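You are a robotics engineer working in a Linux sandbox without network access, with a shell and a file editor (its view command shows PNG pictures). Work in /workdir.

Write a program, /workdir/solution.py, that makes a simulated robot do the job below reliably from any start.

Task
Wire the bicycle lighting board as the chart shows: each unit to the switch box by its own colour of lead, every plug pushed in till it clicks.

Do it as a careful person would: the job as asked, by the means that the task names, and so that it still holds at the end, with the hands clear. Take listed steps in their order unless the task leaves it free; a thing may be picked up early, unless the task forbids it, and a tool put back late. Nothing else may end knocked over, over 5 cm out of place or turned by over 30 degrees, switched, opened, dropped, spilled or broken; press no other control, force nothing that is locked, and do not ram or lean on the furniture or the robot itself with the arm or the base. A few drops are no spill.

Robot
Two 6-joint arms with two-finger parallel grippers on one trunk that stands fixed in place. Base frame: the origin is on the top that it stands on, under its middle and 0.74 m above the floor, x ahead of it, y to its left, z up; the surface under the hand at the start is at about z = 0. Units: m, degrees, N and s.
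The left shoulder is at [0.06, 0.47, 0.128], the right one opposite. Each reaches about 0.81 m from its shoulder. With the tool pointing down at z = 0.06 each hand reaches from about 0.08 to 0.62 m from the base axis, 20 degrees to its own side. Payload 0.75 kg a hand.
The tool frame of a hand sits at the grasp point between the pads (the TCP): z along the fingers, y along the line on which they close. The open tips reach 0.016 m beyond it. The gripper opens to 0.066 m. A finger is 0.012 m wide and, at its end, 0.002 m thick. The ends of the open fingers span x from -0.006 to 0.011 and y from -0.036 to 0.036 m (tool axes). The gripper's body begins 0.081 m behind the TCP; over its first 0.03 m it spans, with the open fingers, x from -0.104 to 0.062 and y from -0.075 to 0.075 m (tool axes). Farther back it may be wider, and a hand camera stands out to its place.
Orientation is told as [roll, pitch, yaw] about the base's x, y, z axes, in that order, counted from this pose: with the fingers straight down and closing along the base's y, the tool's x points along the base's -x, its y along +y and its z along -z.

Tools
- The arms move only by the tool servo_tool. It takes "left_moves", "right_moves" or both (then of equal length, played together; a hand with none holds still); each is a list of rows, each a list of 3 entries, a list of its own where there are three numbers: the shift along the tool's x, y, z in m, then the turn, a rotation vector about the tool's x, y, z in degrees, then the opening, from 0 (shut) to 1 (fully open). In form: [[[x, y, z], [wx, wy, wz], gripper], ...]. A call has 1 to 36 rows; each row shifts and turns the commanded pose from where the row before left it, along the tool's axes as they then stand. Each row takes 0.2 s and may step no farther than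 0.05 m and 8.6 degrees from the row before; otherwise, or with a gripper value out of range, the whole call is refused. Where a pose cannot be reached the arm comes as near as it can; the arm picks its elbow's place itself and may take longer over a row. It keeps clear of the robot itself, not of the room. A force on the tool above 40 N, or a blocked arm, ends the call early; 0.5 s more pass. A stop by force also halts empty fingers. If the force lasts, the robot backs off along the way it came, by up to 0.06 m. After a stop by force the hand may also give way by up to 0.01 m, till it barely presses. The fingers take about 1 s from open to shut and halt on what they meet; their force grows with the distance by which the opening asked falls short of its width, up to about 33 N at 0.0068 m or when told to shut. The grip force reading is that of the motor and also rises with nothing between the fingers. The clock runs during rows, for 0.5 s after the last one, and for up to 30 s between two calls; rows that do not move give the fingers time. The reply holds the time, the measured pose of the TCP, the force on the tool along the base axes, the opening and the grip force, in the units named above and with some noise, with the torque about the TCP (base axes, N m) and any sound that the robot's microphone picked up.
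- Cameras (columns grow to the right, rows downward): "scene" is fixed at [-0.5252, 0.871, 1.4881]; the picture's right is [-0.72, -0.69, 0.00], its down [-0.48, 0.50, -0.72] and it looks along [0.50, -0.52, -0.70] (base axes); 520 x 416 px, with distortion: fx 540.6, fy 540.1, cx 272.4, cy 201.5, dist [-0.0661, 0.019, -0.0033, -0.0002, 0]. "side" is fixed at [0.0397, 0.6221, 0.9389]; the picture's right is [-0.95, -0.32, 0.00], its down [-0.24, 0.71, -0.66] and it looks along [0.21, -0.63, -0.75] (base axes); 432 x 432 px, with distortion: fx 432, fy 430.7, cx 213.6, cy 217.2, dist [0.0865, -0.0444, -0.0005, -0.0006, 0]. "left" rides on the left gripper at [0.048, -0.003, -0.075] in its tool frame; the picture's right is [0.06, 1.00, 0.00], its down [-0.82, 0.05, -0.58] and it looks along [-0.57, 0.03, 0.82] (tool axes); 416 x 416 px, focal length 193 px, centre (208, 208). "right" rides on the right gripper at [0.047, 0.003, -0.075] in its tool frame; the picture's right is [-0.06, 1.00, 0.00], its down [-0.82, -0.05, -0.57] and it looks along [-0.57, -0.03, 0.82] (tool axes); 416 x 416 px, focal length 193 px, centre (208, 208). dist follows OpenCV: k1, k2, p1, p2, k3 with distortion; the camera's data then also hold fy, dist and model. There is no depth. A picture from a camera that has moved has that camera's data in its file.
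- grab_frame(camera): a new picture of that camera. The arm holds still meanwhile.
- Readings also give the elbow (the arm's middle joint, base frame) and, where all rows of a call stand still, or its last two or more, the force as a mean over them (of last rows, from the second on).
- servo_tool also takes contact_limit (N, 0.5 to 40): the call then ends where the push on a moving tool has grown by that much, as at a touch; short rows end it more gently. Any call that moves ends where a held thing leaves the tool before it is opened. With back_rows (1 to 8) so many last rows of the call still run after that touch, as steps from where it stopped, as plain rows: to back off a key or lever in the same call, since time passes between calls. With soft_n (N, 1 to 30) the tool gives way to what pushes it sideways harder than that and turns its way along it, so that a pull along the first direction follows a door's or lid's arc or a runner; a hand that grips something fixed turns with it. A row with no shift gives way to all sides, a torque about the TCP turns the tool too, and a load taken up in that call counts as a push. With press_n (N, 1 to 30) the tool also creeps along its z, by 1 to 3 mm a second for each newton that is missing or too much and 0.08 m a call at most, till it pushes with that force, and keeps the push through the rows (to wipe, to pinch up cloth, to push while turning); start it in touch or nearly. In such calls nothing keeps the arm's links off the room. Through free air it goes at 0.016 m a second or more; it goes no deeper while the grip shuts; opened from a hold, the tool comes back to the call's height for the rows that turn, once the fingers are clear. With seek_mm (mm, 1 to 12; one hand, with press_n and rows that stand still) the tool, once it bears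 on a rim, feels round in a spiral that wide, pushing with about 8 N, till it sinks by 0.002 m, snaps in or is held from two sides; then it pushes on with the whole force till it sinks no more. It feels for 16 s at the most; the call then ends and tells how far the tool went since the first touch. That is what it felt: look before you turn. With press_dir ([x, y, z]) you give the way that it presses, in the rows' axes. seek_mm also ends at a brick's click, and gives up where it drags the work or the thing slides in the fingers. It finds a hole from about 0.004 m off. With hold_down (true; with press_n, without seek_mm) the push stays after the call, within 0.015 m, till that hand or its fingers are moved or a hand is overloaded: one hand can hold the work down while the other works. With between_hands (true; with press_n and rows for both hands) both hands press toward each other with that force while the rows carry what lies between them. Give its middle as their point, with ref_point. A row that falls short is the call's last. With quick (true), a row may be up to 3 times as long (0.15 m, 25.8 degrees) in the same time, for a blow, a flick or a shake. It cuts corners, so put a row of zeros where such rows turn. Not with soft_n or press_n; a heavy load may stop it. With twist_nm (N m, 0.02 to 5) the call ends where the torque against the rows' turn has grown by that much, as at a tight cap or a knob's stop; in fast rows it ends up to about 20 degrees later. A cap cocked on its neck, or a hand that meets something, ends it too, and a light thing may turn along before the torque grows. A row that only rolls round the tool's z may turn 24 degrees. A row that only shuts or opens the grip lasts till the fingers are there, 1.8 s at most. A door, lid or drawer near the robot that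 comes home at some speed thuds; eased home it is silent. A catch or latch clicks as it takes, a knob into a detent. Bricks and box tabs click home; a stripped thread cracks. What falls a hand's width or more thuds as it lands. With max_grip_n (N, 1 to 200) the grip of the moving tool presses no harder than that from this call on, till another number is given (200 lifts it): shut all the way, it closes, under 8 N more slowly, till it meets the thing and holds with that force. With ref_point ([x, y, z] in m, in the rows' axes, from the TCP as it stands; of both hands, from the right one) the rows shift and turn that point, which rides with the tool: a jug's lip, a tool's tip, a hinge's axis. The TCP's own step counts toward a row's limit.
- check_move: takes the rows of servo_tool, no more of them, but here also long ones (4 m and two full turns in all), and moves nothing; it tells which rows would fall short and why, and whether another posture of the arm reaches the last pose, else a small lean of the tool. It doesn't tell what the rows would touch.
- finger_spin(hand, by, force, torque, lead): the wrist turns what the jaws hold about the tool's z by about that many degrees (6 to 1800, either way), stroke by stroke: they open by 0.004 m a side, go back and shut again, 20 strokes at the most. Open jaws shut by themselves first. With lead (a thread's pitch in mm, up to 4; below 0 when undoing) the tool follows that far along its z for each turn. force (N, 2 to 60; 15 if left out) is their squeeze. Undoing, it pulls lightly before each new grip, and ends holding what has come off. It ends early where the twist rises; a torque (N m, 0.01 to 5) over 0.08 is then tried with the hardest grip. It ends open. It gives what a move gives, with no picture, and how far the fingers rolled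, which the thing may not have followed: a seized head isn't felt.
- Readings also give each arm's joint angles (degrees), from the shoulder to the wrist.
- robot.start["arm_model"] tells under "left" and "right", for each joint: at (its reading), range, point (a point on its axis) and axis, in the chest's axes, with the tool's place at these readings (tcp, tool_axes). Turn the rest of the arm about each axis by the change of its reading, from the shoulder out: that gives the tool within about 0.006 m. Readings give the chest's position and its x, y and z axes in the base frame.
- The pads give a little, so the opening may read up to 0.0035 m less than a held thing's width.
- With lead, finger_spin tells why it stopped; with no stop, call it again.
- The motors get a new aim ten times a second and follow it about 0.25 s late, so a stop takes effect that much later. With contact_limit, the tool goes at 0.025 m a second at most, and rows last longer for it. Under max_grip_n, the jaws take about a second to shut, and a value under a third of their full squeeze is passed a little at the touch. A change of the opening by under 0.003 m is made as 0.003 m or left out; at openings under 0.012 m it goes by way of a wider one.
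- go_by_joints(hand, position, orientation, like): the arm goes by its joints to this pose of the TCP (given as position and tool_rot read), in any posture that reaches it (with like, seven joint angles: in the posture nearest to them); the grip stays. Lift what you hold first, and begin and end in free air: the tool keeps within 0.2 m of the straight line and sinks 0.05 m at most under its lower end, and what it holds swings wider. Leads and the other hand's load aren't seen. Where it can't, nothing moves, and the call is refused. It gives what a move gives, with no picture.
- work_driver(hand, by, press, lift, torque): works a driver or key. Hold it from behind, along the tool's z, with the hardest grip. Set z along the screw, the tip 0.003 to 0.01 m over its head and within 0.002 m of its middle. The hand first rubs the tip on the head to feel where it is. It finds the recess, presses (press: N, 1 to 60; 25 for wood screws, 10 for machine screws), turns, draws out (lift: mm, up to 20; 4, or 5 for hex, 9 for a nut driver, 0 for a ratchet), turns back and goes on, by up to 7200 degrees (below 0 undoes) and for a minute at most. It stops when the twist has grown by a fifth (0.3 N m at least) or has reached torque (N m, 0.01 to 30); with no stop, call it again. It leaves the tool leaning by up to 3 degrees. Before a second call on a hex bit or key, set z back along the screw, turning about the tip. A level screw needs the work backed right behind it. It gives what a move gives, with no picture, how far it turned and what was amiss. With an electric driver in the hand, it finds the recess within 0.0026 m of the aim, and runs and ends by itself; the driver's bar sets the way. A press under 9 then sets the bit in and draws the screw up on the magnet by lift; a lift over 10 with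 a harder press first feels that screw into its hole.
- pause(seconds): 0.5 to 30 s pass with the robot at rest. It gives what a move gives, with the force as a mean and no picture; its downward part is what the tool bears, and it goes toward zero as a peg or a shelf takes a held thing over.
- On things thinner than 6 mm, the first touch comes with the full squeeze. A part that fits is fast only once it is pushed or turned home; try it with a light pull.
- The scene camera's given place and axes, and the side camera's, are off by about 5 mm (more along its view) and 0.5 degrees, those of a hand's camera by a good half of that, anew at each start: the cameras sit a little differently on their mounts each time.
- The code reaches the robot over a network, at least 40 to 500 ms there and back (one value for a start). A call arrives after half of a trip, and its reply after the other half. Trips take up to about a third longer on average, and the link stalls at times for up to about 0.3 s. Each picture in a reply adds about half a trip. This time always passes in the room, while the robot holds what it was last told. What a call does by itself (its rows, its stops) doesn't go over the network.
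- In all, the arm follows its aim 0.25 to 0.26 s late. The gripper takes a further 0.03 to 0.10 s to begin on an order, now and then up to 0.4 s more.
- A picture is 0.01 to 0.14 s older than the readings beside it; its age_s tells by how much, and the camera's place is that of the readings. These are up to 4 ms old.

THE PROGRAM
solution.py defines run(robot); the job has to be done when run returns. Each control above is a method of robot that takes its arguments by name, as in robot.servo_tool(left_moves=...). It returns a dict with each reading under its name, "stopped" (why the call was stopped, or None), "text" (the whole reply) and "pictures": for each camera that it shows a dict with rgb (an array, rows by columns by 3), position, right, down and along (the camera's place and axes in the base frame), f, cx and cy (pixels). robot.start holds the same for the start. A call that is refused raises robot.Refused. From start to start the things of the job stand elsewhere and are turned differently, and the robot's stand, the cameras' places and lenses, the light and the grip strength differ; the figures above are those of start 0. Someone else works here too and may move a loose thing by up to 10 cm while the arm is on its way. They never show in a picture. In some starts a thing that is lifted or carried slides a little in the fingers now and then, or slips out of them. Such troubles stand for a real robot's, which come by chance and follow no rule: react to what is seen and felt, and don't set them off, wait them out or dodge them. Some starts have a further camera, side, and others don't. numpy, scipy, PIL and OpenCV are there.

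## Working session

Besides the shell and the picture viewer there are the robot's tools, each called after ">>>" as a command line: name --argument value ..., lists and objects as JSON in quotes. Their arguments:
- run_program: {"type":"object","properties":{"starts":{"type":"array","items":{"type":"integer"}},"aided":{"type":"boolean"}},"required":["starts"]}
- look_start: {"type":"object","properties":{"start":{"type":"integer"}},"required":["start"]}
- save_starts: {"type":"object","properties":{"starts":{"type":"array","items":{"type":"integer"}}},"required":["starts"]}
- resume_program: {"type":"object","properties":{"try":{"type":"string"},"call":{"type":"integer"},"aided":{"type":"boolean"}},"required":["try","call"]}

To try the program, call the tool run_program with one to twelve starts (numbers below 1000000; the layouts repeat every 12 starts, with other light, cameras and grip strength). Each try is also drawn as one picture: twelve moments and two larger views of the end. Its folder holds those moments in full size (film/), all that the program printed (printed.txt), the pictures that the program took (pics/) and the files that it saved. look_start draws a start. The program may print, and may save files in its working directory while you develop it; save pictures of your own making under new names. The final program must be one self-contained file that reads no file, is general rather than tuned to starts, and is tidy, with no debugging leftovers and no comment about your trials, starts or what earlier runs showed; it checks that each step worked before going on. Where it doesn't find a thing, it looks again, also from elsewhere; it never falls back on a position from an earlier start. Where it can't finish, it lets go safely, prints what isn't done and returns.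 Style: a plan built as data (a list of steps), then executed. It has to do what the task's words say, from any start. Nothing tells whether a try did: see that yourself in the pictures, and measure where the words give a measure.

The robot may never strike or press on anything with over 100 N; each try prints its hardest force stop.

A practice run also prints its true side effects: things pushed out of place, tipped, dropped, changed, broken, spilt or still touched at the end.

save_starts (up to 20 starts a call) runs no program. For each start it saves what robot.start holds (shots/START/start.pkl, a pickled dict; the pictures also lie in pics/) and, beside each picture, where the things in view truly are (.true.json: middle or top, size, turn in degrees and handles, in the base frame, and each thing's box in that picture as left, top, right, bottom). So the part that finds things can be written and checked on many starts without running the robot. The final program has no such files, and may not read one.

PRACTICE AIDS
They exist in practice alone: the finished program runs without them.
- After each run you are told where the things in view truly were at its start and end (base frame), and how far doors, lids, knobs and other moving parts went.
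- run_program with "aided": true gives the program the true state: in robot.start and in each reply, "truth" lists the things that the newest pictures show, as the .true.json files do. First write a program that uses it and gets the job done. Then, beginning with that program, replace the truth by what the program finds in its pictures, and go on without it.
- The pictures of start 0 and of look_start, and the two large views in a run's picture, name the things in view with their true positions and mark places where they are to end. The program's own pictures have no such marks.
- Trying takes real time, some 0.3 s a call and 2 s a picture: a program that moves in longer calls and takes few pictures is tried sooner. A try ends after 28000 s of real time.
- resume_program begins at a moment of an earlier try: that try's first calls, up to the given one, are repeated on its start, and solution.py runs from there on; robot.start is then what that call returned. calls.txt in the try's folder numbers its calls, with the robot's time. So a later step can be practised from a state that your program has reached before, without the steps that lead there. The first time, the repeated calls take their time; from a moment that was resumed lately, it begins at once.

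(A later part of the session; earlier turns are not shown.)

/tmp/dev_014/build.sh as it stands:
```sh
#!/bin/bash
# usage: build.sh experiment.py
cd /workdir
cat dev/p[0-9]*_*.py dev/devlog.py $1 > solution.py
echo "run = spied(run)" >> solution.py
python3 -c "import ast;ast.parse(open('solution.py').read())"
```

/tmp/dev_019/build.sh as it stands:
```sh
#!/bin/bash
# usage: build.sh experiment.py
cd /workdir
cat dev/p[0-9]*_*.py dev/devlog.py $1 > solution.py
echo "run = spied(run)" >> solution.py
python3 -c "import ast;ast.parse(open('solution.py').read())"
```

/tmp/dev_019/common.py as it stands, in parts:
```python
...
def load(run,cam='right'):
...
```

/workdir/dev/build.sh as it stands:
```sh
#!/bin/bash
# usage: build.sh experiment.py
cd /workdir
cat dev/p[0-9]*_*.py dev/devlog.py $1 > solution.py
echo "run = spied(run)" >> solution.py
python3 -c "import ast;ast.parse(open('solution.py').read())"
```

```bash
cd /workdir; sed -n 300,600p dev/p6_job.py; cat dev/devlog.py dev/e0.py dev/e30.py dev/summ.py
```

```text
        allowed = (x > -0.29) & (x < nearest_x + 0.005) & (y > -0.33) & (y < 0.25) & (self.hand.from_shoulder(points) > 0.22)
        for point in points[allowed][np.argsort(cost[allowed])[:300]]:
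            spot = np.r_[point[:2], BARREL_R, yaw, 0]
            roll = self.easy_roll(lambda roll: grip_pose(spot, self.hold.tilt, roll), ROLLS[:3])
            if roll is not None:
                return spot, roll
        raise Trouble("there is no place to lay a plug down")

    def put_down(self, near, yaw, nearest_x=-0.08, but=None):
        """Lays the held plug on a free spot and lets go of it; returns the spot."""
        hand, hold = self.hand, self.hold
        spot, roll = self.free_spot(hold.colour, near, yaw, nearest_x, but)
        rot = attitude(yaw, hold.tilt, roll)
        position = spot[:3] + 0.003 * UP - rot @ hold.centre
        log('put down', hold.colour, (spot[:2] * 1e3).round(), round(np.degrees(yaw)))
        hand.travel(position + 0.025 * UP, rot, height=max(0.055, hand.pose()[0][2]))
        hand.lower(position, rot)
        self.let_go()
        self.ground.plugs[hold.colour].append(spot)
        return spot

    def let_go(self):
        hand, self.hold = self.hand, None
        hand.grip(max(PICK_OPENING, hand.opening))
        position, rot = hand.pose()
        hand.move((position - 0.04 * rot[:, 2], rot), pace=0.012)

    def shift(self, colour, plug, nearest_x=-0.08, but=None):
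        """Moves a plug to a free spot and turns it some way toward the board."""
        reverse = self.is_backward(plug)
        if self.is_hemmed_in(plug) or not self.grasp_for(plug + reverse * HALF_TURN):
            self.tug(colour, plug[:3] - 0.05 * heading(plug[3]))
        self.pick(colour, plug, reverse)
        yaw = wrap(plug[3])
        yaw -= np.clip(yaw, *np.radians([-90, 90] if reverse else [-30, 30]))
        return self.put_down(plug, yaw + np.pi * reverse, nearest_x, but)

    def clear_way(self, colour):
        """Moves the plugs of other leads back that this lead would cover or drag along."""
        for _ in range(3):
            movers = in_the_way(colour, self.wiring[colour], self.loose(), self.pins())
            movers = [(other, plug) for other, plug in movers if self.count["aside", other] < 6]
            if not movers:
                return
            for other, plug in movers:
                self.count["aside", other] += 1
                self.shift(other, self.sight(other, plug), PARK_X, other)
            self.survey()

    def measure(self):
        """Looks at the held plug, notes how far it sits ahead of and beside its expected place, and checks the grip."""
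        camera, hold = self.hand.picture(), self.hold
        position, rot = self.hand.pose()
        sure, local = colour_maps(camera)[hold.colour], camera.within(position, rot @ hold.level.T)
        start = np.r_[hold.level @ hold.centre, 0, 0]
        fit, score = climb(lambda poses: plug_fit(local, sure, poses), start, [0.002, 0.0015, 0, 0, 0.05], rounds=9)
        note('held', cam=camera.__dict__, pose=(position, rot), hold=dict(hold.__dict__))
        log('in hand', ((fit - start)[:2] * 1e3).round(1), np.degrees(fit[4]).round(1), round(score, 2), self.hand.width)
        if score > 0.17:
            hold.ahead, hold.rise = fit[0] - start[0], fit[4]
            self.finger_y.append(fit[1])
        if not 0.009 < self.hand.width < 0.0118 or abs(hold.ahead) > 0.008 or abs(hold.rise) > np.radians(14):
            raise Trouble(f"the {hold.colour} plug does not sit well in the fingers")
        hold.tip[1] = np.median(self.finger_y)

    def push(self, place, miss, ahead):
        """Presses the held plug into its socket till it clicks; returns how deep its pin went."""
        hand, lift = self.hand, 0.0
        hand.heard -= CLICKS
        trace = []
        for force, height in PUSHES:
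            for _ in range(3 if 7 <= force <= 11 else 1):
                lift = np.clip(lift - 600 * (miss()[2] - height), -5, 5)
                position, rot = place(miss()[0] + 0.001)
                push = np.array([force if force > 20 else min(force, hand.strength()), 0, lift])
                stopped = hand.move((position + height * UP, rot), push=push, wait=3)
                trace.append(f"{force}:{(miss() * 1e3).round(1)}{np.round(hand.force).astype(int)}")
                if stopped or hand.heard & CLICKS or abs(miss()[2]) < 0.001:
                    break
            depth = miss()[0] + ahead
            if stopped or hand.heard & CLICKS or (force >= 13 and depth < 0.002) or depth > 1.5 * PIN_LENGTH:
                break
        log('PUSH', bool(hand.heard & {'snap'}), round(depth * 1e3, 1), ' '.join(trace))
        if hand.heard & CLICKS and not stopped:
            hand.move(place(miss()[0] + 0.001), push=np.array([min(force, hand.strength() - 2), 0, lift]), wait=3)
            log('bottom', (miss() * 1e3).round(1), hand.force)
        hand.move(hand.pose(), push=np.zeros(3), wait=1)
        return PIN_LENGTH if hand.heard & CLICKS else min(depth, 0.8 * PIN_LENGTH)

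    def aim(self, name, height=AIM_HEIGHTS[0]):
        """Functions for the tool's pose with the pin at a depth in a socket, and for the pin's place from its mouth."""
        hold, socket = self.hold, socket_point(name) + height * UP

        def place(depth, roll):
            rot = attitude(0, hold.tilt, roll)
            return socket + depth * AHEAD - rot @ hold.tip, rot

        def miss():
            position, rot = self.hand.pose()
            return position + rot @ hold.tip - socket

        roll = self.easy_roll(lambda roll: place(PIN_LENGTH, roll))
        if roll is None:
            raise Trouble(f"the {name} socket is out of reach")
        return lambda depth: place(depth, roll), miss

    def insert(self, name):
        """Carries the held plug to a socket and pushes it in."""
        hand, hold = self.hand, self.hold
        anchors = [anchor_of(other) for other in self.wiring[hold.colour] if other in self.filled]
        for height in AIM_HEIGHTS:
            place, miss = self.aim(name, height)
            here, (position, rot) = hand.pose()[0], place(-0.09)
            crosses = anchors and (here[1] - anchors[0][1]) * (position[1] - anchors[0][1]) < 0
            hand.travel(position + 0.025 * UP, rot, via=arch(here, position, anchors[0]) if crosses else ())
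            log('carried', bool(crosses))
            if "pop" in hand.heard:
                raise Trouble("a plug was pulled out")
            self.measure()
            hand.go(place(-0.03 - hold.ahead), place(-0.016 - hold.ahead), pace=0.012, wait=1)
            for depth in (-0.010, -0.006, -0.003):
                hand.go(place(depth - hold.ahead), pace=0.003, wait=1)
            log('approach', name, (miss() * 1e3).round(1))
            depth = self.push(place, miss, hold.ahead)
            if depth > 0.003:
                self.filled[name] = self.tried[name] = hold.colour
                self.let_go()
                return depth == PIN_LENGTH
            hand.go(place(-0.02), pace=0.006)
        raise Trouble(f"the pin did not find the {name} socket")

    def next_pair(self, colour):
        """The plug and the socket to join next."""
        sockets = self.free_sockets(colour)
        for view in VIEWS:
            if len(self.ground.plugs[colour]) < len(sockets):
                self.look_down(*view)
        if not self.ground.plugs[colour]:
            self.tug(colour, self.ground.far_end(colour, [anchor_of(name) for name in self.wiring[colour] if name in self.filled]))
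            raise Trouble(f"no loose {colour} plug is in sight")
        return first_pair(self.ground.plugs[colour], sockets)[:2]

    def plug_in(self, colour):
        """Puts the next plug of a lead into its socket; one that lies badly or has failed before is first laid anew."""
        if not self.free_sockets(colour):
            return
        plug, name = self.next_pair(colour)
        log('PLUG', colour, name)
        self.count["try", name] += 1
        plug = self.sight(colour, plug)
        if self.count["try", name] % 4 == 0:
            self.tug(colour, plug[:3] - 0.05 * heading(plug[3]))
        if self.count["try", name] > 1 and plug[0] > -0.17:
            plug = self.sight(colour, self.shift(colour, plug, -0.2))
        for _ in range(2):
            if self.is_crowded(plug) or self.is_backward(plug) or not self.grasp_for(plug):
                plug = self.sight(colour, self.shift(colour, plug))
        self.pick(colour, plug)
        self.measure()
        clicked = self.insert(name)
        self.ground.plugs[colour] = []
        if clicked:
            self.home.add(name)
        if not clicked or "pop" in self.hand.heard:
            self.check()

    def press(self, name, gap):
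        """Pushes a plug that stands off the face home, with the fingers behind its barrel."""
        hand, plug = self.hand, np.r_[socket_point(name) - (BARREL_HALF + gap) * AHEAD, 0, 0]
        position, rot = grip_pose(plug, TILTS[0], 0, 0.021)
        self.hold = Hold(self.tried[name], plug, position + 0.006 * rot[:, 2], rot)
        self.hold.tip[1] = np.median(self.finger_y)
        place, miss = self.aim(name)
        self.hold, (position, rot) = None, place(PIN_LENGTH - gap)
        hand.travel(position - 0.04 * rot[:, 2], rot, opening=PICK_OPENING)
        for back in (0.015, 0.005, 0.0):
            hand.go((position - back * rot[:, 2], rot), pace=0.008, wait=1)
        hand.grip(0.0)
        log('PRESS', name, gap, hand.width)
        if hand.width > 0.002:
            self.push(place, miss, 0)
        self.let_go()

    def seat(self, name, camera):
        """How far the plug in a socket stands off the face, or None; a doubtful one is also looked at from both sides."""
        views = [seat_gap(camera, colour_maps(camera)[self.tried[name]], name)]
        if views[0][0] > SEATED_GAP or views[0][1] < 0.45:
            cameras = [self.look_down(-0.06, SOCKETS[name] + side) for side in (-0.06, 0.05)]
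            views += [seat_gap(camera, colour_maps(camera)[self.tried[name]], name) for camera in cameras]
        gap, score = np.median(views, 0)
        log('SEAT', name, [(round(float(g) * 1e3, 1), round(float(s), 2)) for g, s in views])
        return gap if score > 0.25 and gap < 0.9 * PIN_LENGTH else None

    def check(self):
        """Makes sure that every plug put in so far is still there, and presses home those that stand off."""
        self.hand.heard.discard("pop")
        gaps, missing, seen_to = {}, [], -np.inf
        for name in sorted(self.tried, key=SOCKETS.get):
            if SOCKETS[name] > seen_to:
                y = min(SOCKETS[name] + 0.07, max(SOCKETS[other] for other in self.tried))
                camera, seen_to = self.look_down(-0.06, y), y + 0.08
            gaps[name] = self.seat(name, camera)
        for name, gap in gaps.items():
            while gap is not None and gap > SEATED_GAP and self.count["press", name] < 4:
                self.count["press", name] += 1
                self.press(name, gap)
                gap = self.seat(name, self.look_down(-0.06, SOCKETS[name]))
            self.home.discard(name)
            if gap is None:
                missing += [name] if self.filled.pop(name, None) else []
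                continue
            self.filled[name] = self.tried[name]
            if gap <= SEATED_GAP:
                self.home.add(name)
        if missing:
            raise Trouble("no plug is in " + ", ".join(missing))

    def free_hand(self):
        """Lays down whatever a step that went wrong has left in the fingers, and opens them."""
        hand = self.hand
        if self.hold and hand.width > 0.006:
            position, rot = hand.pose()
            attempt([(self.put_down, position, angles_of(rot)[0], -0.12)])
        if self.hold or hand.opening < PICK_OPENING:
            self.let_go()

    def take_stock(self):
        """Finds out how things stand on the board and on the table."""
        if "pop" in self.hand.heard:
            self.check()
        self.survey()

    def park(self):
        self.hand.travel(*pose_of(-0.15, -0.2, 0.3), opening=OPEN)

    def plan(self):
        """The steps that are left, the leads in the order that disturbs the others least."""
        plugs, pins = self.loose(), self.pins()
        begun = [colour for colour in self.wiring if len(self.free_sockets(colour)) == 1]
        others = [colour for colour in self.wiring if len(self.free_sockets(colour)) == 2]
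        order = min((begun + list(rest) for rest in permutations(others)), key=lambda order: effort(order, self.wiring, plugs, pins))
        log('ORDER', order)
        steps = []
        for colour in order:
            steps += [(self.clear_way, colour)] + [(self.plug_in, colour)] * len(self.free_sockets(colour))
            steps += [(self.survey,)] if colour != order[-1] else []
        return steps + [(self.check,)]


def attempt(steps):
    """Carries out a list of steps, each an action with its arguments; returns the trouble that ended it, if any."""
    try:
        for action, *arguments in steps:
            action(*arguments)
    except Trouble as trouble:
        log('TROUBLE', trouble)
        return trouble
    return None


def run(robot):
    job = Job(robot)
    trouble = attempt([(job.find_board,), (job.read_chart,)])
    if not trouble:
        for _ in range(ROUNDS):
            trouble = attempt([(job.free_hand,), (job.take_stock,)]) or attempt(job.plan())
            if not trouble:
                break
        attempt([(job.free_hand,), (job.park,)])
    left = [name for name in SOCKETS if name not in job.home]
    if left:
        print(f"Not done: no plug is home in {', '.join(left)} ({trouble or 'it would not click'}).")


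import pickle, time
np.set_printoptions(precision=3, suppress=True, linewidth=200)
LOGF = []
CALLS = []
NOTES = []
def log(*a):
    LOGF.append(f"[{len(CALLS)}] " + ' '.join(str(x) for x in a))
def note(kind, **k):
    NOTES.append((len(CALLS), kind, k))
class Spy:
    def __init__(s, r): s.r = r; s.start = r.start; s.Refused = r.Refused
    def __getattr__(s, n):
        def f(**k):
            r = getattr(s.r, n)(**k); CALLS.append((n, k, r))
            t = r.get('text', '')
            extra = [l for l in t.split('\n') if l and not l.startswith(('time_s', 'left', 'right', 'chest', 'stops so far'))]
            if n != 'grab_frame' and extra: log('  TEXT', ' | '.join(extra)[:400])
            return r
        return f
def spied(body):
    def run(robot):
        try:
            body(Spy(robot))
        finally:
            open('log.txt', 'w').write('\n'.join(LOGF) + '\n')
            pickle.dump((robot.start, CALLS, NOTES), open('log.pkl', 'wb'))
    return run



# practice only: the harness opens the fingers during some carries, to exercise the recovery
_send = Hand.send
_state = {}
def _dropping_send(self, rows):
    if 'rng' not in _state:
        _state['rng'] = np.random.default_rng(int(self.robot.start['pictures']['right']['rgb'].sum()) % 100000); _state['left'] = 3
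    rng = _state['rng']
    if self.opening == 0 and self.width > 0.008 and len(rows) > 6 and _state['left'] and rng.random() < 0.22:
        _state['left'] -= 1
        cut = int(rng.integers(2, len(rows) + 1))
        _send(self, rows[:cut])
        log('TROUBLE injected drop at', (self.pose()[0] * 1e3).round())
        _send(self, [[[0, 0, 0], [0, 0, 0], 0.3]] * 2)
        _send(self, [[[0, 0, 0], [0, 0, 0], 0.0]])
        self.lead = self.slack = np.zeros(6)
        return 'the held thing left the tool'
    return _send(self, rows)
Hand.send = _dropping_send
# usage: summ.py glob... : one block per run with only the unusual events
import sys,re,glob,os
for g in sys.argv[1:]:
  for d in sorted(glob.glob(f'/workdir/runs/{g}')):
    if not os.path.exists(d+'/log.txt'): continue
    ev=[];forces=[];snaps=0;order='';hands=[];gaps=[]
    for l in open(d+'/log.txt'):
        m=re.match(r'\[(\d+)\] +(.*)',l)
        if not m: continue
        k,t=int(m[1]),m[2].replace('np.float64','')
        if t.startswith('PUSH'):
            tr=re.findall(r'(\d+):(\[[^\]]*\])(\[[^\]]*\])',t); forces.append(f"{tr[-1][0]}{'' if 'True' in t else '!'}"+(f"/{len(tr)}" if len(tr)>12 else ''))
        if t.startswith('TEXT'):
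            snaps+=t.count('snap')
            if t!='TEXT heard: snap': ev.append(f'{k} {t[5:90]}')
        if t.startswith('ORDER') and not order: order=''.join(w[:2] if w[0]!='b' else w[:3] for w in re.findall(r"'(\w+)'",t))
        if t.startswith(('TROUBLE','TUG','PRESS')): ev.append(f'{k} {t[:90]}')
        if t.startswith('in hand'): hands.append([float(x) for x in re.findall(r'-?\d+\.?\d*',t)[:4]])
        if t.startswith('SEAT'): gaps+=[re.sub(r'\s+','',t[t.index('['):])] if t.count('(')>1 else []
    import numpy as np
    h=np.array(hands).reshape(-1,4)
    print(os.path.basename(d),order,'snaps',snaps,' '.join(forces),'| hand max x %.1f rise %.1f min score %.2f'%(abs(h[:,0]).max(),abs(h[:,2]).max(),h[:,3].min()) if len(h) else '',*gaps)
    for e in ev: print('    ',e)
    p=open(d+'/printed.txt').read().strip() if os.path.exists(d+'/printed.txt') else ''
    if p: print('    PRINTED',p[-300:])
```

```bash
cd /workdir; ls runs | tail -20; cat runs/025_start12009/log.txt | grep -nE "PUSH|in hand|approach|PLUG|grip|bottom" | cut -c1-420
```

```text
022_start108
022_start109
022_start110
023_start110
023_start111
023_start112
023_start113
024_start24
025_start10808
025_start1200
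025_start12009
025_start13210
025_start14411
025_start2401
025_start3602
025_start4803
025_start6004
025_start7205
025_start8406
025_start9607
23:[43] grip 0.0105 [-3.4 -0.  14.8] 20.0
30:[64] grip 0.0106 [-4.7 -0.  15.4] 19.7
37:[85] grip 0.0106 [-3.3 -0.  14.4] 20.6
46:[106] PLUG red BATT
54:[118] grip 0.0103 [-4.   0.  18.4] 19.7
55:[120] in hand [-0.  -0.8] -3.1 0.47 0.0103
57:[122] in hand [ 0.2 -0.8] -4.0 0.42 0.0103
58:[126] approach BATT [-2.6  0.3  0.3]
60:[136] PUSH True 8.9 1:[-0.1  0.2  0.6][-2 -2  1] 3:[0.4 0.1 0.7][-7 -5 -1] 5:[ 1.6 -0.   0.9][-8 -5 -1] 7:[ 2.6 -0.1  0.8][-11  -5   1] 9:[ 3.3  0.1 -1. ][-13  -6   1] 11:[ 3.9 -0.1 -0.6][-11  -4   0] 13:[ 4.9 -0.2 -0.5][-14  -6  -2] 15:[ 5.4 -0.2 -0.4][-17  -6  -1] 17:[ 6.  -0.1 -0.4][-19  -5   0] 19:[ 8.7 -0.2  0.7][-16  -2  -1]
61:[137] bottom [10.4 -0.   1.9] [-22.7  -6.7  -0.1]
63:[142] PLUG red BATTERY
70:[154] grip 0.0106 [-3.5 -0.  14.5] 20.1
71:[156] in hand [-0.2 -0.8] -3.4 0.49 0.0106
73:[158] in hand [ 0.1 -0.8] -4.6 0.43 0.0106
74:[162] approach BATTERY [-2.6  1.2  1.4]
76:[173] PUSH True 10.0 1:[-0.2 -3.7 -2.7][-6 -9 -1] 3:[ 0.4 -3.  -1.9][-8 -7  0] 5:[ 0.4 -2.7 -1.8][-12 -12   0] 7:[ 0.4 -2.6 -1.7][-14 -12  -2] 7:[ 1.8 -0.   0.7][-11 -10  -4] 9:[ 3.  -0.3  0.3][-15 -10  -4] 11:[ 4.3 -0.4  0.7][-13  -5  -1] 13:[ 4.7 -0.4  0.8][-18 -10  -3] 15:[ 5.3 -0.2  0.6][-19  -9  -1] 17:[ 5.8 -0.2  0.6][-22 -11  -2] 19:[ 9.9 -0.3  0.9][-22  -9  -2]
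77:[174] bottom [10.1 -0.2  0.8] [-24.1  -8.8   0.9]
90:[201] grip 0.0106 [-4.6 -0.  15. ] 20.0
99:[222] PLUG white HORN
107:[234] grip 0.0106 [-3.8 -0.  14.9] 20.2
108:[236] in hand [ 0.2 -0.9] 6.0 0.43 0.0106
110:[238] in hand [ 0.9 -1. ] 2.1 0.43 0.0106
111:[242] approach HORN [-3.5  1.3  0.8]
112:[249] PUSH False 1.0 1:[-2.7 -3.3 -1.5][-6 -4  0] 3:[-0.2 -3.6 -0.7][-7 -5  1] 5:[-0.2 -3.6 -0.7][-12  -7   2] 7:[-0.1 -3.5 -0.7][-12  -4   4] 9:[-0.1 -3.4 -0.7][-17  -6   2] 11:[-0.1 -3.5 -0.8][-16  -4   2] 13:[ 0.1 -3.4 -0.7][-21  -6   2]
114:[253] in hand [ 0.  -1.1] 6.4 0.39 0.0106
115:[257] approach HORN [-2.5  0.4  0.1]
117:[281] PUSH True 13.9 1:[-1.1 -1.4  0.7][-6 -4 -1] 3:[ 0.9 -0.   0.7][-6 -3  2] 5:[2.1 0.1 0.4][-10  -4   2] 7:[ 3.  -0.1  0.7][-13  -5   1] 9:[ 4.  -0.1  0.6][-14  -5   2] 11:[4.1 0.  0.3][-18  -5   2] 13:[ 4.3  0.1 -0.1][-19  -6   2] 15:[ 4.3 -0.  -0.3][-18  -2   4] 17:[ 4.6  0.2 -0.3][-18  -1   4] 19:[ 4.7  0.3 -0.4][-19   0   1] 19:[ 4.8  0.1 -0.6][-19  -2   4] 19:[ 5.4  0.  -1.4][-20  -2   5] 19:[ 6.1  0.3 -2
118:[282] bottom [15.2 -0.1  2.7] [-29.7  -6.5  -0.9]
122:[293] PLUG white HORN UNIT
129:[306] grip 0.0108 [-3.4 -0.  14.8] 20.0
136:[327] grip 0.0106 [-3.  -0.  14.8] 20.1
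137:[329] in hand [ 1.5 -0.8] -0.5 0.4 0.0106
139:[331] in hand [ 1.8 -0.6] -3.0 0.36 0.0106
140:[335] approach HORN UNIT [-4.5 -0.1  0.1]
142:[345] PUSH True 9.9 1:[-2.6 -0.2  0.5][-6 -1  0] 3:[ 0.1 -0.1  1.8][-5  0  0] 5:[ 1.8 -0.1  1.6][-11   0   2] 7:[ 2.3 -0.1  1.6][-12   0   4] 7:[2.5 0.1 0.5][-14  -1   3] 9:[3.  0.2 0.4][-12   0   3] 11:[4.  0.1 0.3][-16   0   3] 13:[4.4 0.1 0.3][-17   0   4] 15:[ 5.1  0.1 -0.6][-20   0   2] 17:[ 8.1  0.1 -0.5][-15   0  -2]
143:[346] bottom [ 9.3  0.2 -0.4] [-17.9  -0.1  -1. ]
150:[361] PLUG yellow HEADLAMP
157:[373] grip 0.0106 [-4.2 -0.  14.9] 20.0
158:[375] in hand [ 2.2 -0.9] -0.5 0.37 0.0106
160:[377] in hand [ 2.5 -0.8] -0.9 0.37 0.0106
161:[381] approach HEADLAMP [-5.1  1.2  0.5]
163:[389] PUSH True 11.4 1:[-3.1 -1.3 -0.4][-6 -3 -1] 3:[-1.2 -0.5  0.7][-5 -2  1] 5:[ 0.6 -0.3  0.6][-10  -3   2] 7:[ 1.4 -0.2  0.3][-14  -3   1] 9:[ 2.9 -0.1  0.4][-14  -3   2] 11:[ 3.8  0.1 -0.5][-18  -4   3] 13:[ 5.7  0.5 -0.4][-12   0  -1] 15:[8.9 0.3 0.1][-17  -3   0]
164:[390] bottom [ 9.   0.2 -0. ] [-22.7  -2.7   2.9]
167:[399] PLUG yellow HEAD
174:[411] grip 0.0106 [-3.3 -0.  14.6] 20.2
175:[413] in hand [ 1.4 -0.9] -4.1 0.41 0.0106
177:[415] in hand [ 2.1 -0.8] -0.6 0.42 0.0106
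178:[419] approach HEAD [-5.5  0.   0.3]
180:[429] PUSH True 10.8 1:[-3.8 -1.8 -0.6][-6 -6  1] 3:[-0.9 -0.2  0.8][-4 -1  1] 5:[ 0.6 -0.2  0.7][-9 -6  1] 7:[ 1.8 -0.3  0.9][-11  -5   0] 9:[ 2.7 -0.2  0.7][-12  -6   2] 11:[3.5 0.  0.2][-15  -6   3] 13:[ 4.   0.  -0.5][-18  -6   2] 15:[ 4.3 -0.1 -0.5][-16  -3   2] 17:[ 4.9 -0.1 -0.5][-22  -7   0] 19:[ 8.7 -0.2 -0.3][-20  -4  -1]
181:[430] bottom [ 8.8 -0.  -0.4] [-24.9  -6.    1.4]
188:[445] PLUG blue TAIL
194:[458] grip 0.0106 [-2.8 -0.  16.7] 20.0
195:[460] in hand [ 0.8 -0.9] -4.5 0.49 0.0106
197:[462] in hand [ 0.9 -0.8] -5.8 0.44 0.0106
198:[466] approach TAIL [-4.  -0.6 -0.4]
200:[474] PUSH True 9.6 1:[-0.9 -0.9  0.1][-5 -6  0] 3:[0.6 0.  0.3][-8 -5  0] 5:[ 2.1 -0.4  0.4][-12  -5   1] 7:[ 3.7 -0.2  0.6][-14  -7   2] 9:[ 4.4 -0.4  0.6][-18  -7   2] 11:[ 4.7 -0.3  0.5][-17  -6   2] 13:[ 5.5 -0.1  0.3][-19  -6   2] 15:[ 8.8 -0.   0.4][-13  -2  -2]
201:[475] bottom [ 9.6 -0.1  0.2] [-20.   -5.5   3.1]
202:[482] PLUG blue TAIL LAMP
208:[494] grip 0.0106 [-2.9 -0.  14.5] 20.4
209:[496] in hand [ 0.8 -0.9] -3.1 0.42 0.0106
211:[498] in hand [ 1.  -0.9] -5.3 0.48 0.0106
212:[502] approach TAIL LAMP [-5.2 -0.1 -0.3]
214:[512] PUSH True 10.2 1:[-2.7  0.5  0.5][-6 -2  0] 3:[-0.1 -0.   1.2][-8 -2 -1] 5:[1.7 0.2 1. ][-9 -1  3] 7:[3.4 0.1 0.7][-12  -2   5] 9:[ 3.9  0.3 -0.8][-17  -2   2] 11:[ 4.6  0.3 -1.1][-20  -3   2] 11:[ 4.7  0.3 -1. ][-16  -1   1] 13:[ 4.9  0.1 -0.7][-15   0  -2] 15:[6.5 0.1 0.3][-13  -1  -4] 17:[9.2 0.1 1.3][-22  -2  -2]
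215:[513] bottom [9.5 0.2 0.5] [-25.3  -3.    2.3]
220:[528] PLUG black DYNAMO
227:[540] grip 0.0105 [-3.8 -0.  15.3] 20.1
228:[542] in hand [ 0.7 -1. ] -2.8 0.39 0.0105
230:[544] in hand [ 1.2 -1.1] -2.6 0.37 0.0106
231:[548] approach DYNAMO [-5.9 -0.6 -0.3]
233:[559] PUSH True 11.0 1:[-0.3 -1.9 -1.8][3 6 2] 3:[ 1.  -0.2  1. ][-10 -11  -1] 5:[ 1.7 -0.2  0.9][-12 -11   0] 7:[ 3.1 -0.1  0.9][-12 -10   0] 9:[ 4.2 -0.1  1. ][-16 -12   1] 9:[4.4 0.1 0.8][-16 -12   3] 11:[4.7 0.5 0.3][-12  -2   5] 13:[ 5.4  0.9 -1.1][-20 -11   2] 15:[ 5.7  0.9 -1.2][-18  -6   2] 17:[ 5.8  0.8 -1.1][-16   0   1] 19:[ 9.8 -0.  -0.1][-11   6  -1]
234:[560] bottom [ 9.9  0.2 -0.1] [-23.3 -11.9   1. ]
237:[571] PLUG black DYN
243:[584] grip 0.0106 [-3.5 -0.  15. ] 19.8
250:[606] grip 0.0106 [-3.9  0.  15.1] 19.9
251:[608] in hand [ 0.5 -1. ] -1.5 0.42 0.0106
253:[610] in hand [ 1. -1.] -4.5 0.23 0.0106
254:[614] approach DYN [-3.7  0.9 -0.6]
256:[624] PUSH True 10.2 1:[-0.5 -2.7 -0.6][-2 -2  0] 3:[ 0.  -2.1  0.5][-9 -8 -1] 5:[ 0.5 -0.5  0.9][-9 -7  0] 7:[ 1.7 -0.4  0.8][-9 -4  0] 9:[ 2.2 -0.3  0.7][-12  -6   0] 11:[ 3.8 -0.2  0.7][-16  -7  -1] 13:[4.5 0.1 0.8][-16  -4   2] 15:[4.8 0.1 0.9][-17  -6   2] 17:[ 5.  -0.1  0.8][-20  -5   1] 19:[ 9.2 -0.4  1. ][-16  -1   0]
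257:[625] bottom [ 9.4 -0.2  0.9] [-22.1  -6.9   1.4]
```

```bash
cd /workdir; ls shots | head -30; ls shots/0 shots/0/pics; python3 - <<'E'
import json,glob
f=sorted(glob.glob('/workdir/shots/0/pics/*scene*.true.json'))[0]
d=json.load(open(f))
print(type(d))
for t in (d if isinstance(d,list) else d.get('things',d)):
    print(str(t)[:230])
E
cat runs/025_start12009/printed.txt | head -20; ls runs/025_start12009
```

```text
0
1
10
11
13
16
18
19
2
20
25
28
3
30
31
32
37
4
40
42
43
44
49
5
52
54
55
56
6
7
shots/0:
pics
start.pkl

shots/0/pics:
000_left.json
000_left.png
000_left.true.json
000_right.json
000_right.png
000_right.true.json
000_scene.json
000_scene.png
000_scene.true.json
000_side.json
000_side.png
000_side.true.json
<class 'dict'>
{'name': 'blue lead', 'centre': [0.184, 0.035, 0.004], 'corners': [[0.127, 0.054, 0.002], [0.133, 0.004, 0.002], [0.266, 0.012, 0.006], [0.258, 0.076, 0.007]], 'top_z': 0.007, 'box': [271, 272, 312, 303]}
{'name': 'blue plug', 'centre': [0.279, 0.079, 0.006], 'size': [0.012, 0.012, 0.046], 'yaw': 98.0, 'tilt': 89, 'foot_top_z': [0.0, 0.013], 'box': [260, 277, 271, 285]}
{'name': 'blue plug', 'centre': [0.286, 0.015, 0.006], 'size': [0.012, 0.012, 0.046], 'yaw': 98.0, 'tilt': 89, 'foot_top_z': [0.0, 0.013], 'box': [272, 266, 283, 273]}
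{'name': 'black lead', 'centre': [0.263, 0.034, 0.003], 'corners': [[0.201, 0.038, 0.002], [0.321, -0.028, 0.006], [0.348, 0.03, 0.006], [0.217, 0.075, 0.002]], 'top_z': 0.006, 'box': [261, 257, 292, 292]}
{'name': 'black plug', 'centre': [0.367, 0.021, 0.006], 'size': [0.012, 0.012, 0.046], 'yaw': 65.0, 'tilt': 90, 'foot_top_z': [0.0, 0.012], 'box': [257, 253, 262, 263]}
{'name': 'black plug', 'centre': [0.34, -0.037, 0.006], 'size': [0.012, 0.012, 0.046], 'yaw': 65.0, 'tilt': 90, 'foot_top_z': [0.0, 0.012], 'box': [273, 248, 278, 257]}
{'name': 'white lead', 'centre': [0.237, -0.114, 0.003], 'corners': [[0.177, -0.102, 0.002], [0.286, -0.184, 0.006], [0.321, -0.13, 0.006], [0.198, -0.067, 0.002]], 'top_z': 0.006, 'box': [297, 239, 325, 272]}
{'name': 'white plug', 'centre': [0.338, -0.141, 0.006], 'size': [0.012, 0.012, 0.046], 'yaw': 57.0, 'tilt': 90, 'foot_top_z': [0.0, 0.012], 'box': [293, 233, 298, 242]}
{'name': 'white plug', 'centre': [0.303, -0.195, 0.006], 'size': [0.012, 0.012, 0.046], 'yaw': 57.0, 'tilt': 90, 'foot_top_z': [0.0, 0.012], 'box': [310, 230, 315, 240]}
{'name': 'yellow lead', 'centre': [0.202, -0.274, 0.003], 'corners': [[0.144, -0.293, 0.002], [0.276, -0.315, 0.006], [0.284, -0.252, 0.006], [0.146, -0.249, 0.002]], 'top_z': 0.006, 'box': [326, 221, 364, 250]}
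{'name': 'yellow plug', 'centre': [0.305, -0.255, 0.006], 'size': [0.012, 0.012, 0.046], 'yaw': 83.0, 'tilt': 90, 'foot_top_z': [0.0, 0.012], 'box': [318, 222, 327, 229]}
{'name': 'yellow plug', 'centre': [0.297, -0.318, 0.006], 'size': [0.012, 0.012, 0.046], 'yaw': 83.0, 'tilt': 90, 'foot_top_z': [0.0, 0.012], 'box': [331, 214, 339, 221]}
{'name': 'red lead', 'centre': [0.26, -0.453, 0.003], 'corners': [[0.201, -0.431, 0.002], [0.208, -0.477, 0.002], [0.339, -0.483, 0.006], [0.338, -0.419, 0.006]], 'top_z': 0.006, 'box': [343, 192, 379, 216]}
{'name': 'red plug', 'centre': [0.359, -0.419, 0.006], 'size': [0.012, 0.012, 0.046], 'yaw': 91.0, 'tilt': 90, 'foot_top_z': [0.0, 0.012], 'box': [334, 195, 344, 201]}
{'name': 'red plug', 'centre': [0.36, -0.483, 0.006], 'size': [0.012, 0.012, 0.046], 'yaw': 91.0, 'tilt': 90, 'foot_top_z': [0.0, 0.012], 'box': [344, 187, 353, 193]}
{'name': 'thumb lever', 'centre': [0.246, 0.386, 0.056], 'moves': 'turns', 'axis': [0.0, 0.0, -1.0], 'pivot': [0.258, 0.379, 0.056], 'now': -0.0, 'shut_open': [0.0, 24.0]}
calls.txt
film
film.png
log.pkl
log.txt
pics
printed.txt
solution.py
```

```bash
cd /workdir; cat runs/0*/calls.txt | cut -c1-400 | grep -ioE "(slip|slid|left the tool|leaves|moved|thud)[^.;|]{0,60}" | sort | uniq -c | sort -rn | head; cat runs/0*/log.txt | grep TEXT | sed -E 's/^\[[0-9]+\] +TEXT //; s/[0-9.]+/N/g' | cut -c1-140 | sort | uniq -c | sort -rn | head -20
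```

```text
    388 heard: snap
     84 stops so far: N, the hardest at N N
      8 stopped in row N (right hand): the arm was blocked; the commanded pose is now the measured one
      6 heard: pop
      5 stopped in row N (right hand): the force on the tool passed its limit at N N (the readings are from after the stop); the commanded pose is n
      4 heard: thud
      2 stops so far: N, the hardest at N N | stopped in row N (right hand): the force on the tool passed its limit at N N (the readings are from af
      2 heard: snap | stopped in row N (right hand): the arm was blocked; the commanded pose is now the measured one
      1 the right tool went since the first touch: [N, N, -N] | stopped in row N (right hand): it sank and bears again, or is held from two sides; t
      1 the right tool went since the first touch: [N, -N, -N]
      1 stops so far: N, the hardest at N N | stopped in row N (right hand): the arm was blocked (hand on something outside); the commanded pose is 
      1 stopped in row N (right hand): the held thing left the tool; the commanded pose is now the measured one
```

```bash
cd /workdir; grep -l "held thing left" runs/*/log.txt; f=$(grep -l "held thing left" runs/*/log.txt | head -1); grep -n -B8 -A8 "held thing left" $f | cut -c1-260; grep -c thud runs/*/log.txt | grep -v ":0"
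```

```text
runs/011_start6/log.txt
runs/023_start110/log.txt
runs/023_start111/log.txt
runs/023_start112/log.txt
runs/023_start113/log.txt
98-[239] survey -0.08 -0.24 {'black': [], 'red': [], 'yellow': [array([-105., -122.])], 'blue': [], 'white': []}
99-[241] look 9 0.07 [-0.09  0.13  3.08 -2.44 -4.88] [-0.9 -0.2  1. ] [ 0.416 -0.146 -0.002] [-0.22 -0.66  0.9 ]
100-[241] survey -0.08 -0.04 {'black': [], 'red': [], 'yellow': [array([-105., -123.])], 'blue': [], 'white': [array([-110.,   67.])]}
101-[243] survey -0.08 0.16 {'black': [], 'red': [], 'yellow': [array([-105., -123.])], 'blue': [array([-96., 248.]), array([-120.,  189.])], 'white': [array([-111.,   59.])]}
102-[245] hover blue [-0.12   0.189  0.006 -0.401  0.   ] [array([-0.095,  0.248,  0.006, -0.4  ,  0.   ]), array([-0.119,  0.188,  0.006, -0.382,  0.   ])]
103-[249] down [ 2.92  -0.178  4.306]
104-[251] grip 0.0122 27.7 [ 1.111 -0.566 19.069] 20.657335276972116
105-[253] in hand [-2.3  0.6] -6.4 0.31 0.0104
106:[254]   TEXT stopped in row 20 (right hand): the held thing left the tool; the commanded pose is now the measured one
107-[255] in hand [-13.1   0.8] 0.3 0.01 0.0
108-[259] approach TAIL LAMP [-2.3  0.3  0.5] 0.0
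109-[269]   TEXT stopped in row 2 (right hand): the force on the tool passed its limit at 40 N (the readings are from after the stop); the commanded pose is now the measured one
runs/014_start12/log.txt:1
runs/014_start14/log.txt:1
runs/023_start111/log.txt:1
runs/023_start112/log.txt:1
```

```bash
cd /workdir; bash dev/build.sh dev/e30.py; tail -5 solution.py
```

```text
        self.lead = self.slack = np.zeros(6)
        return 'the held thing left the tool'
    return _send(self, rows)
Hand.send = _dropping_send
run = spied(run)
```

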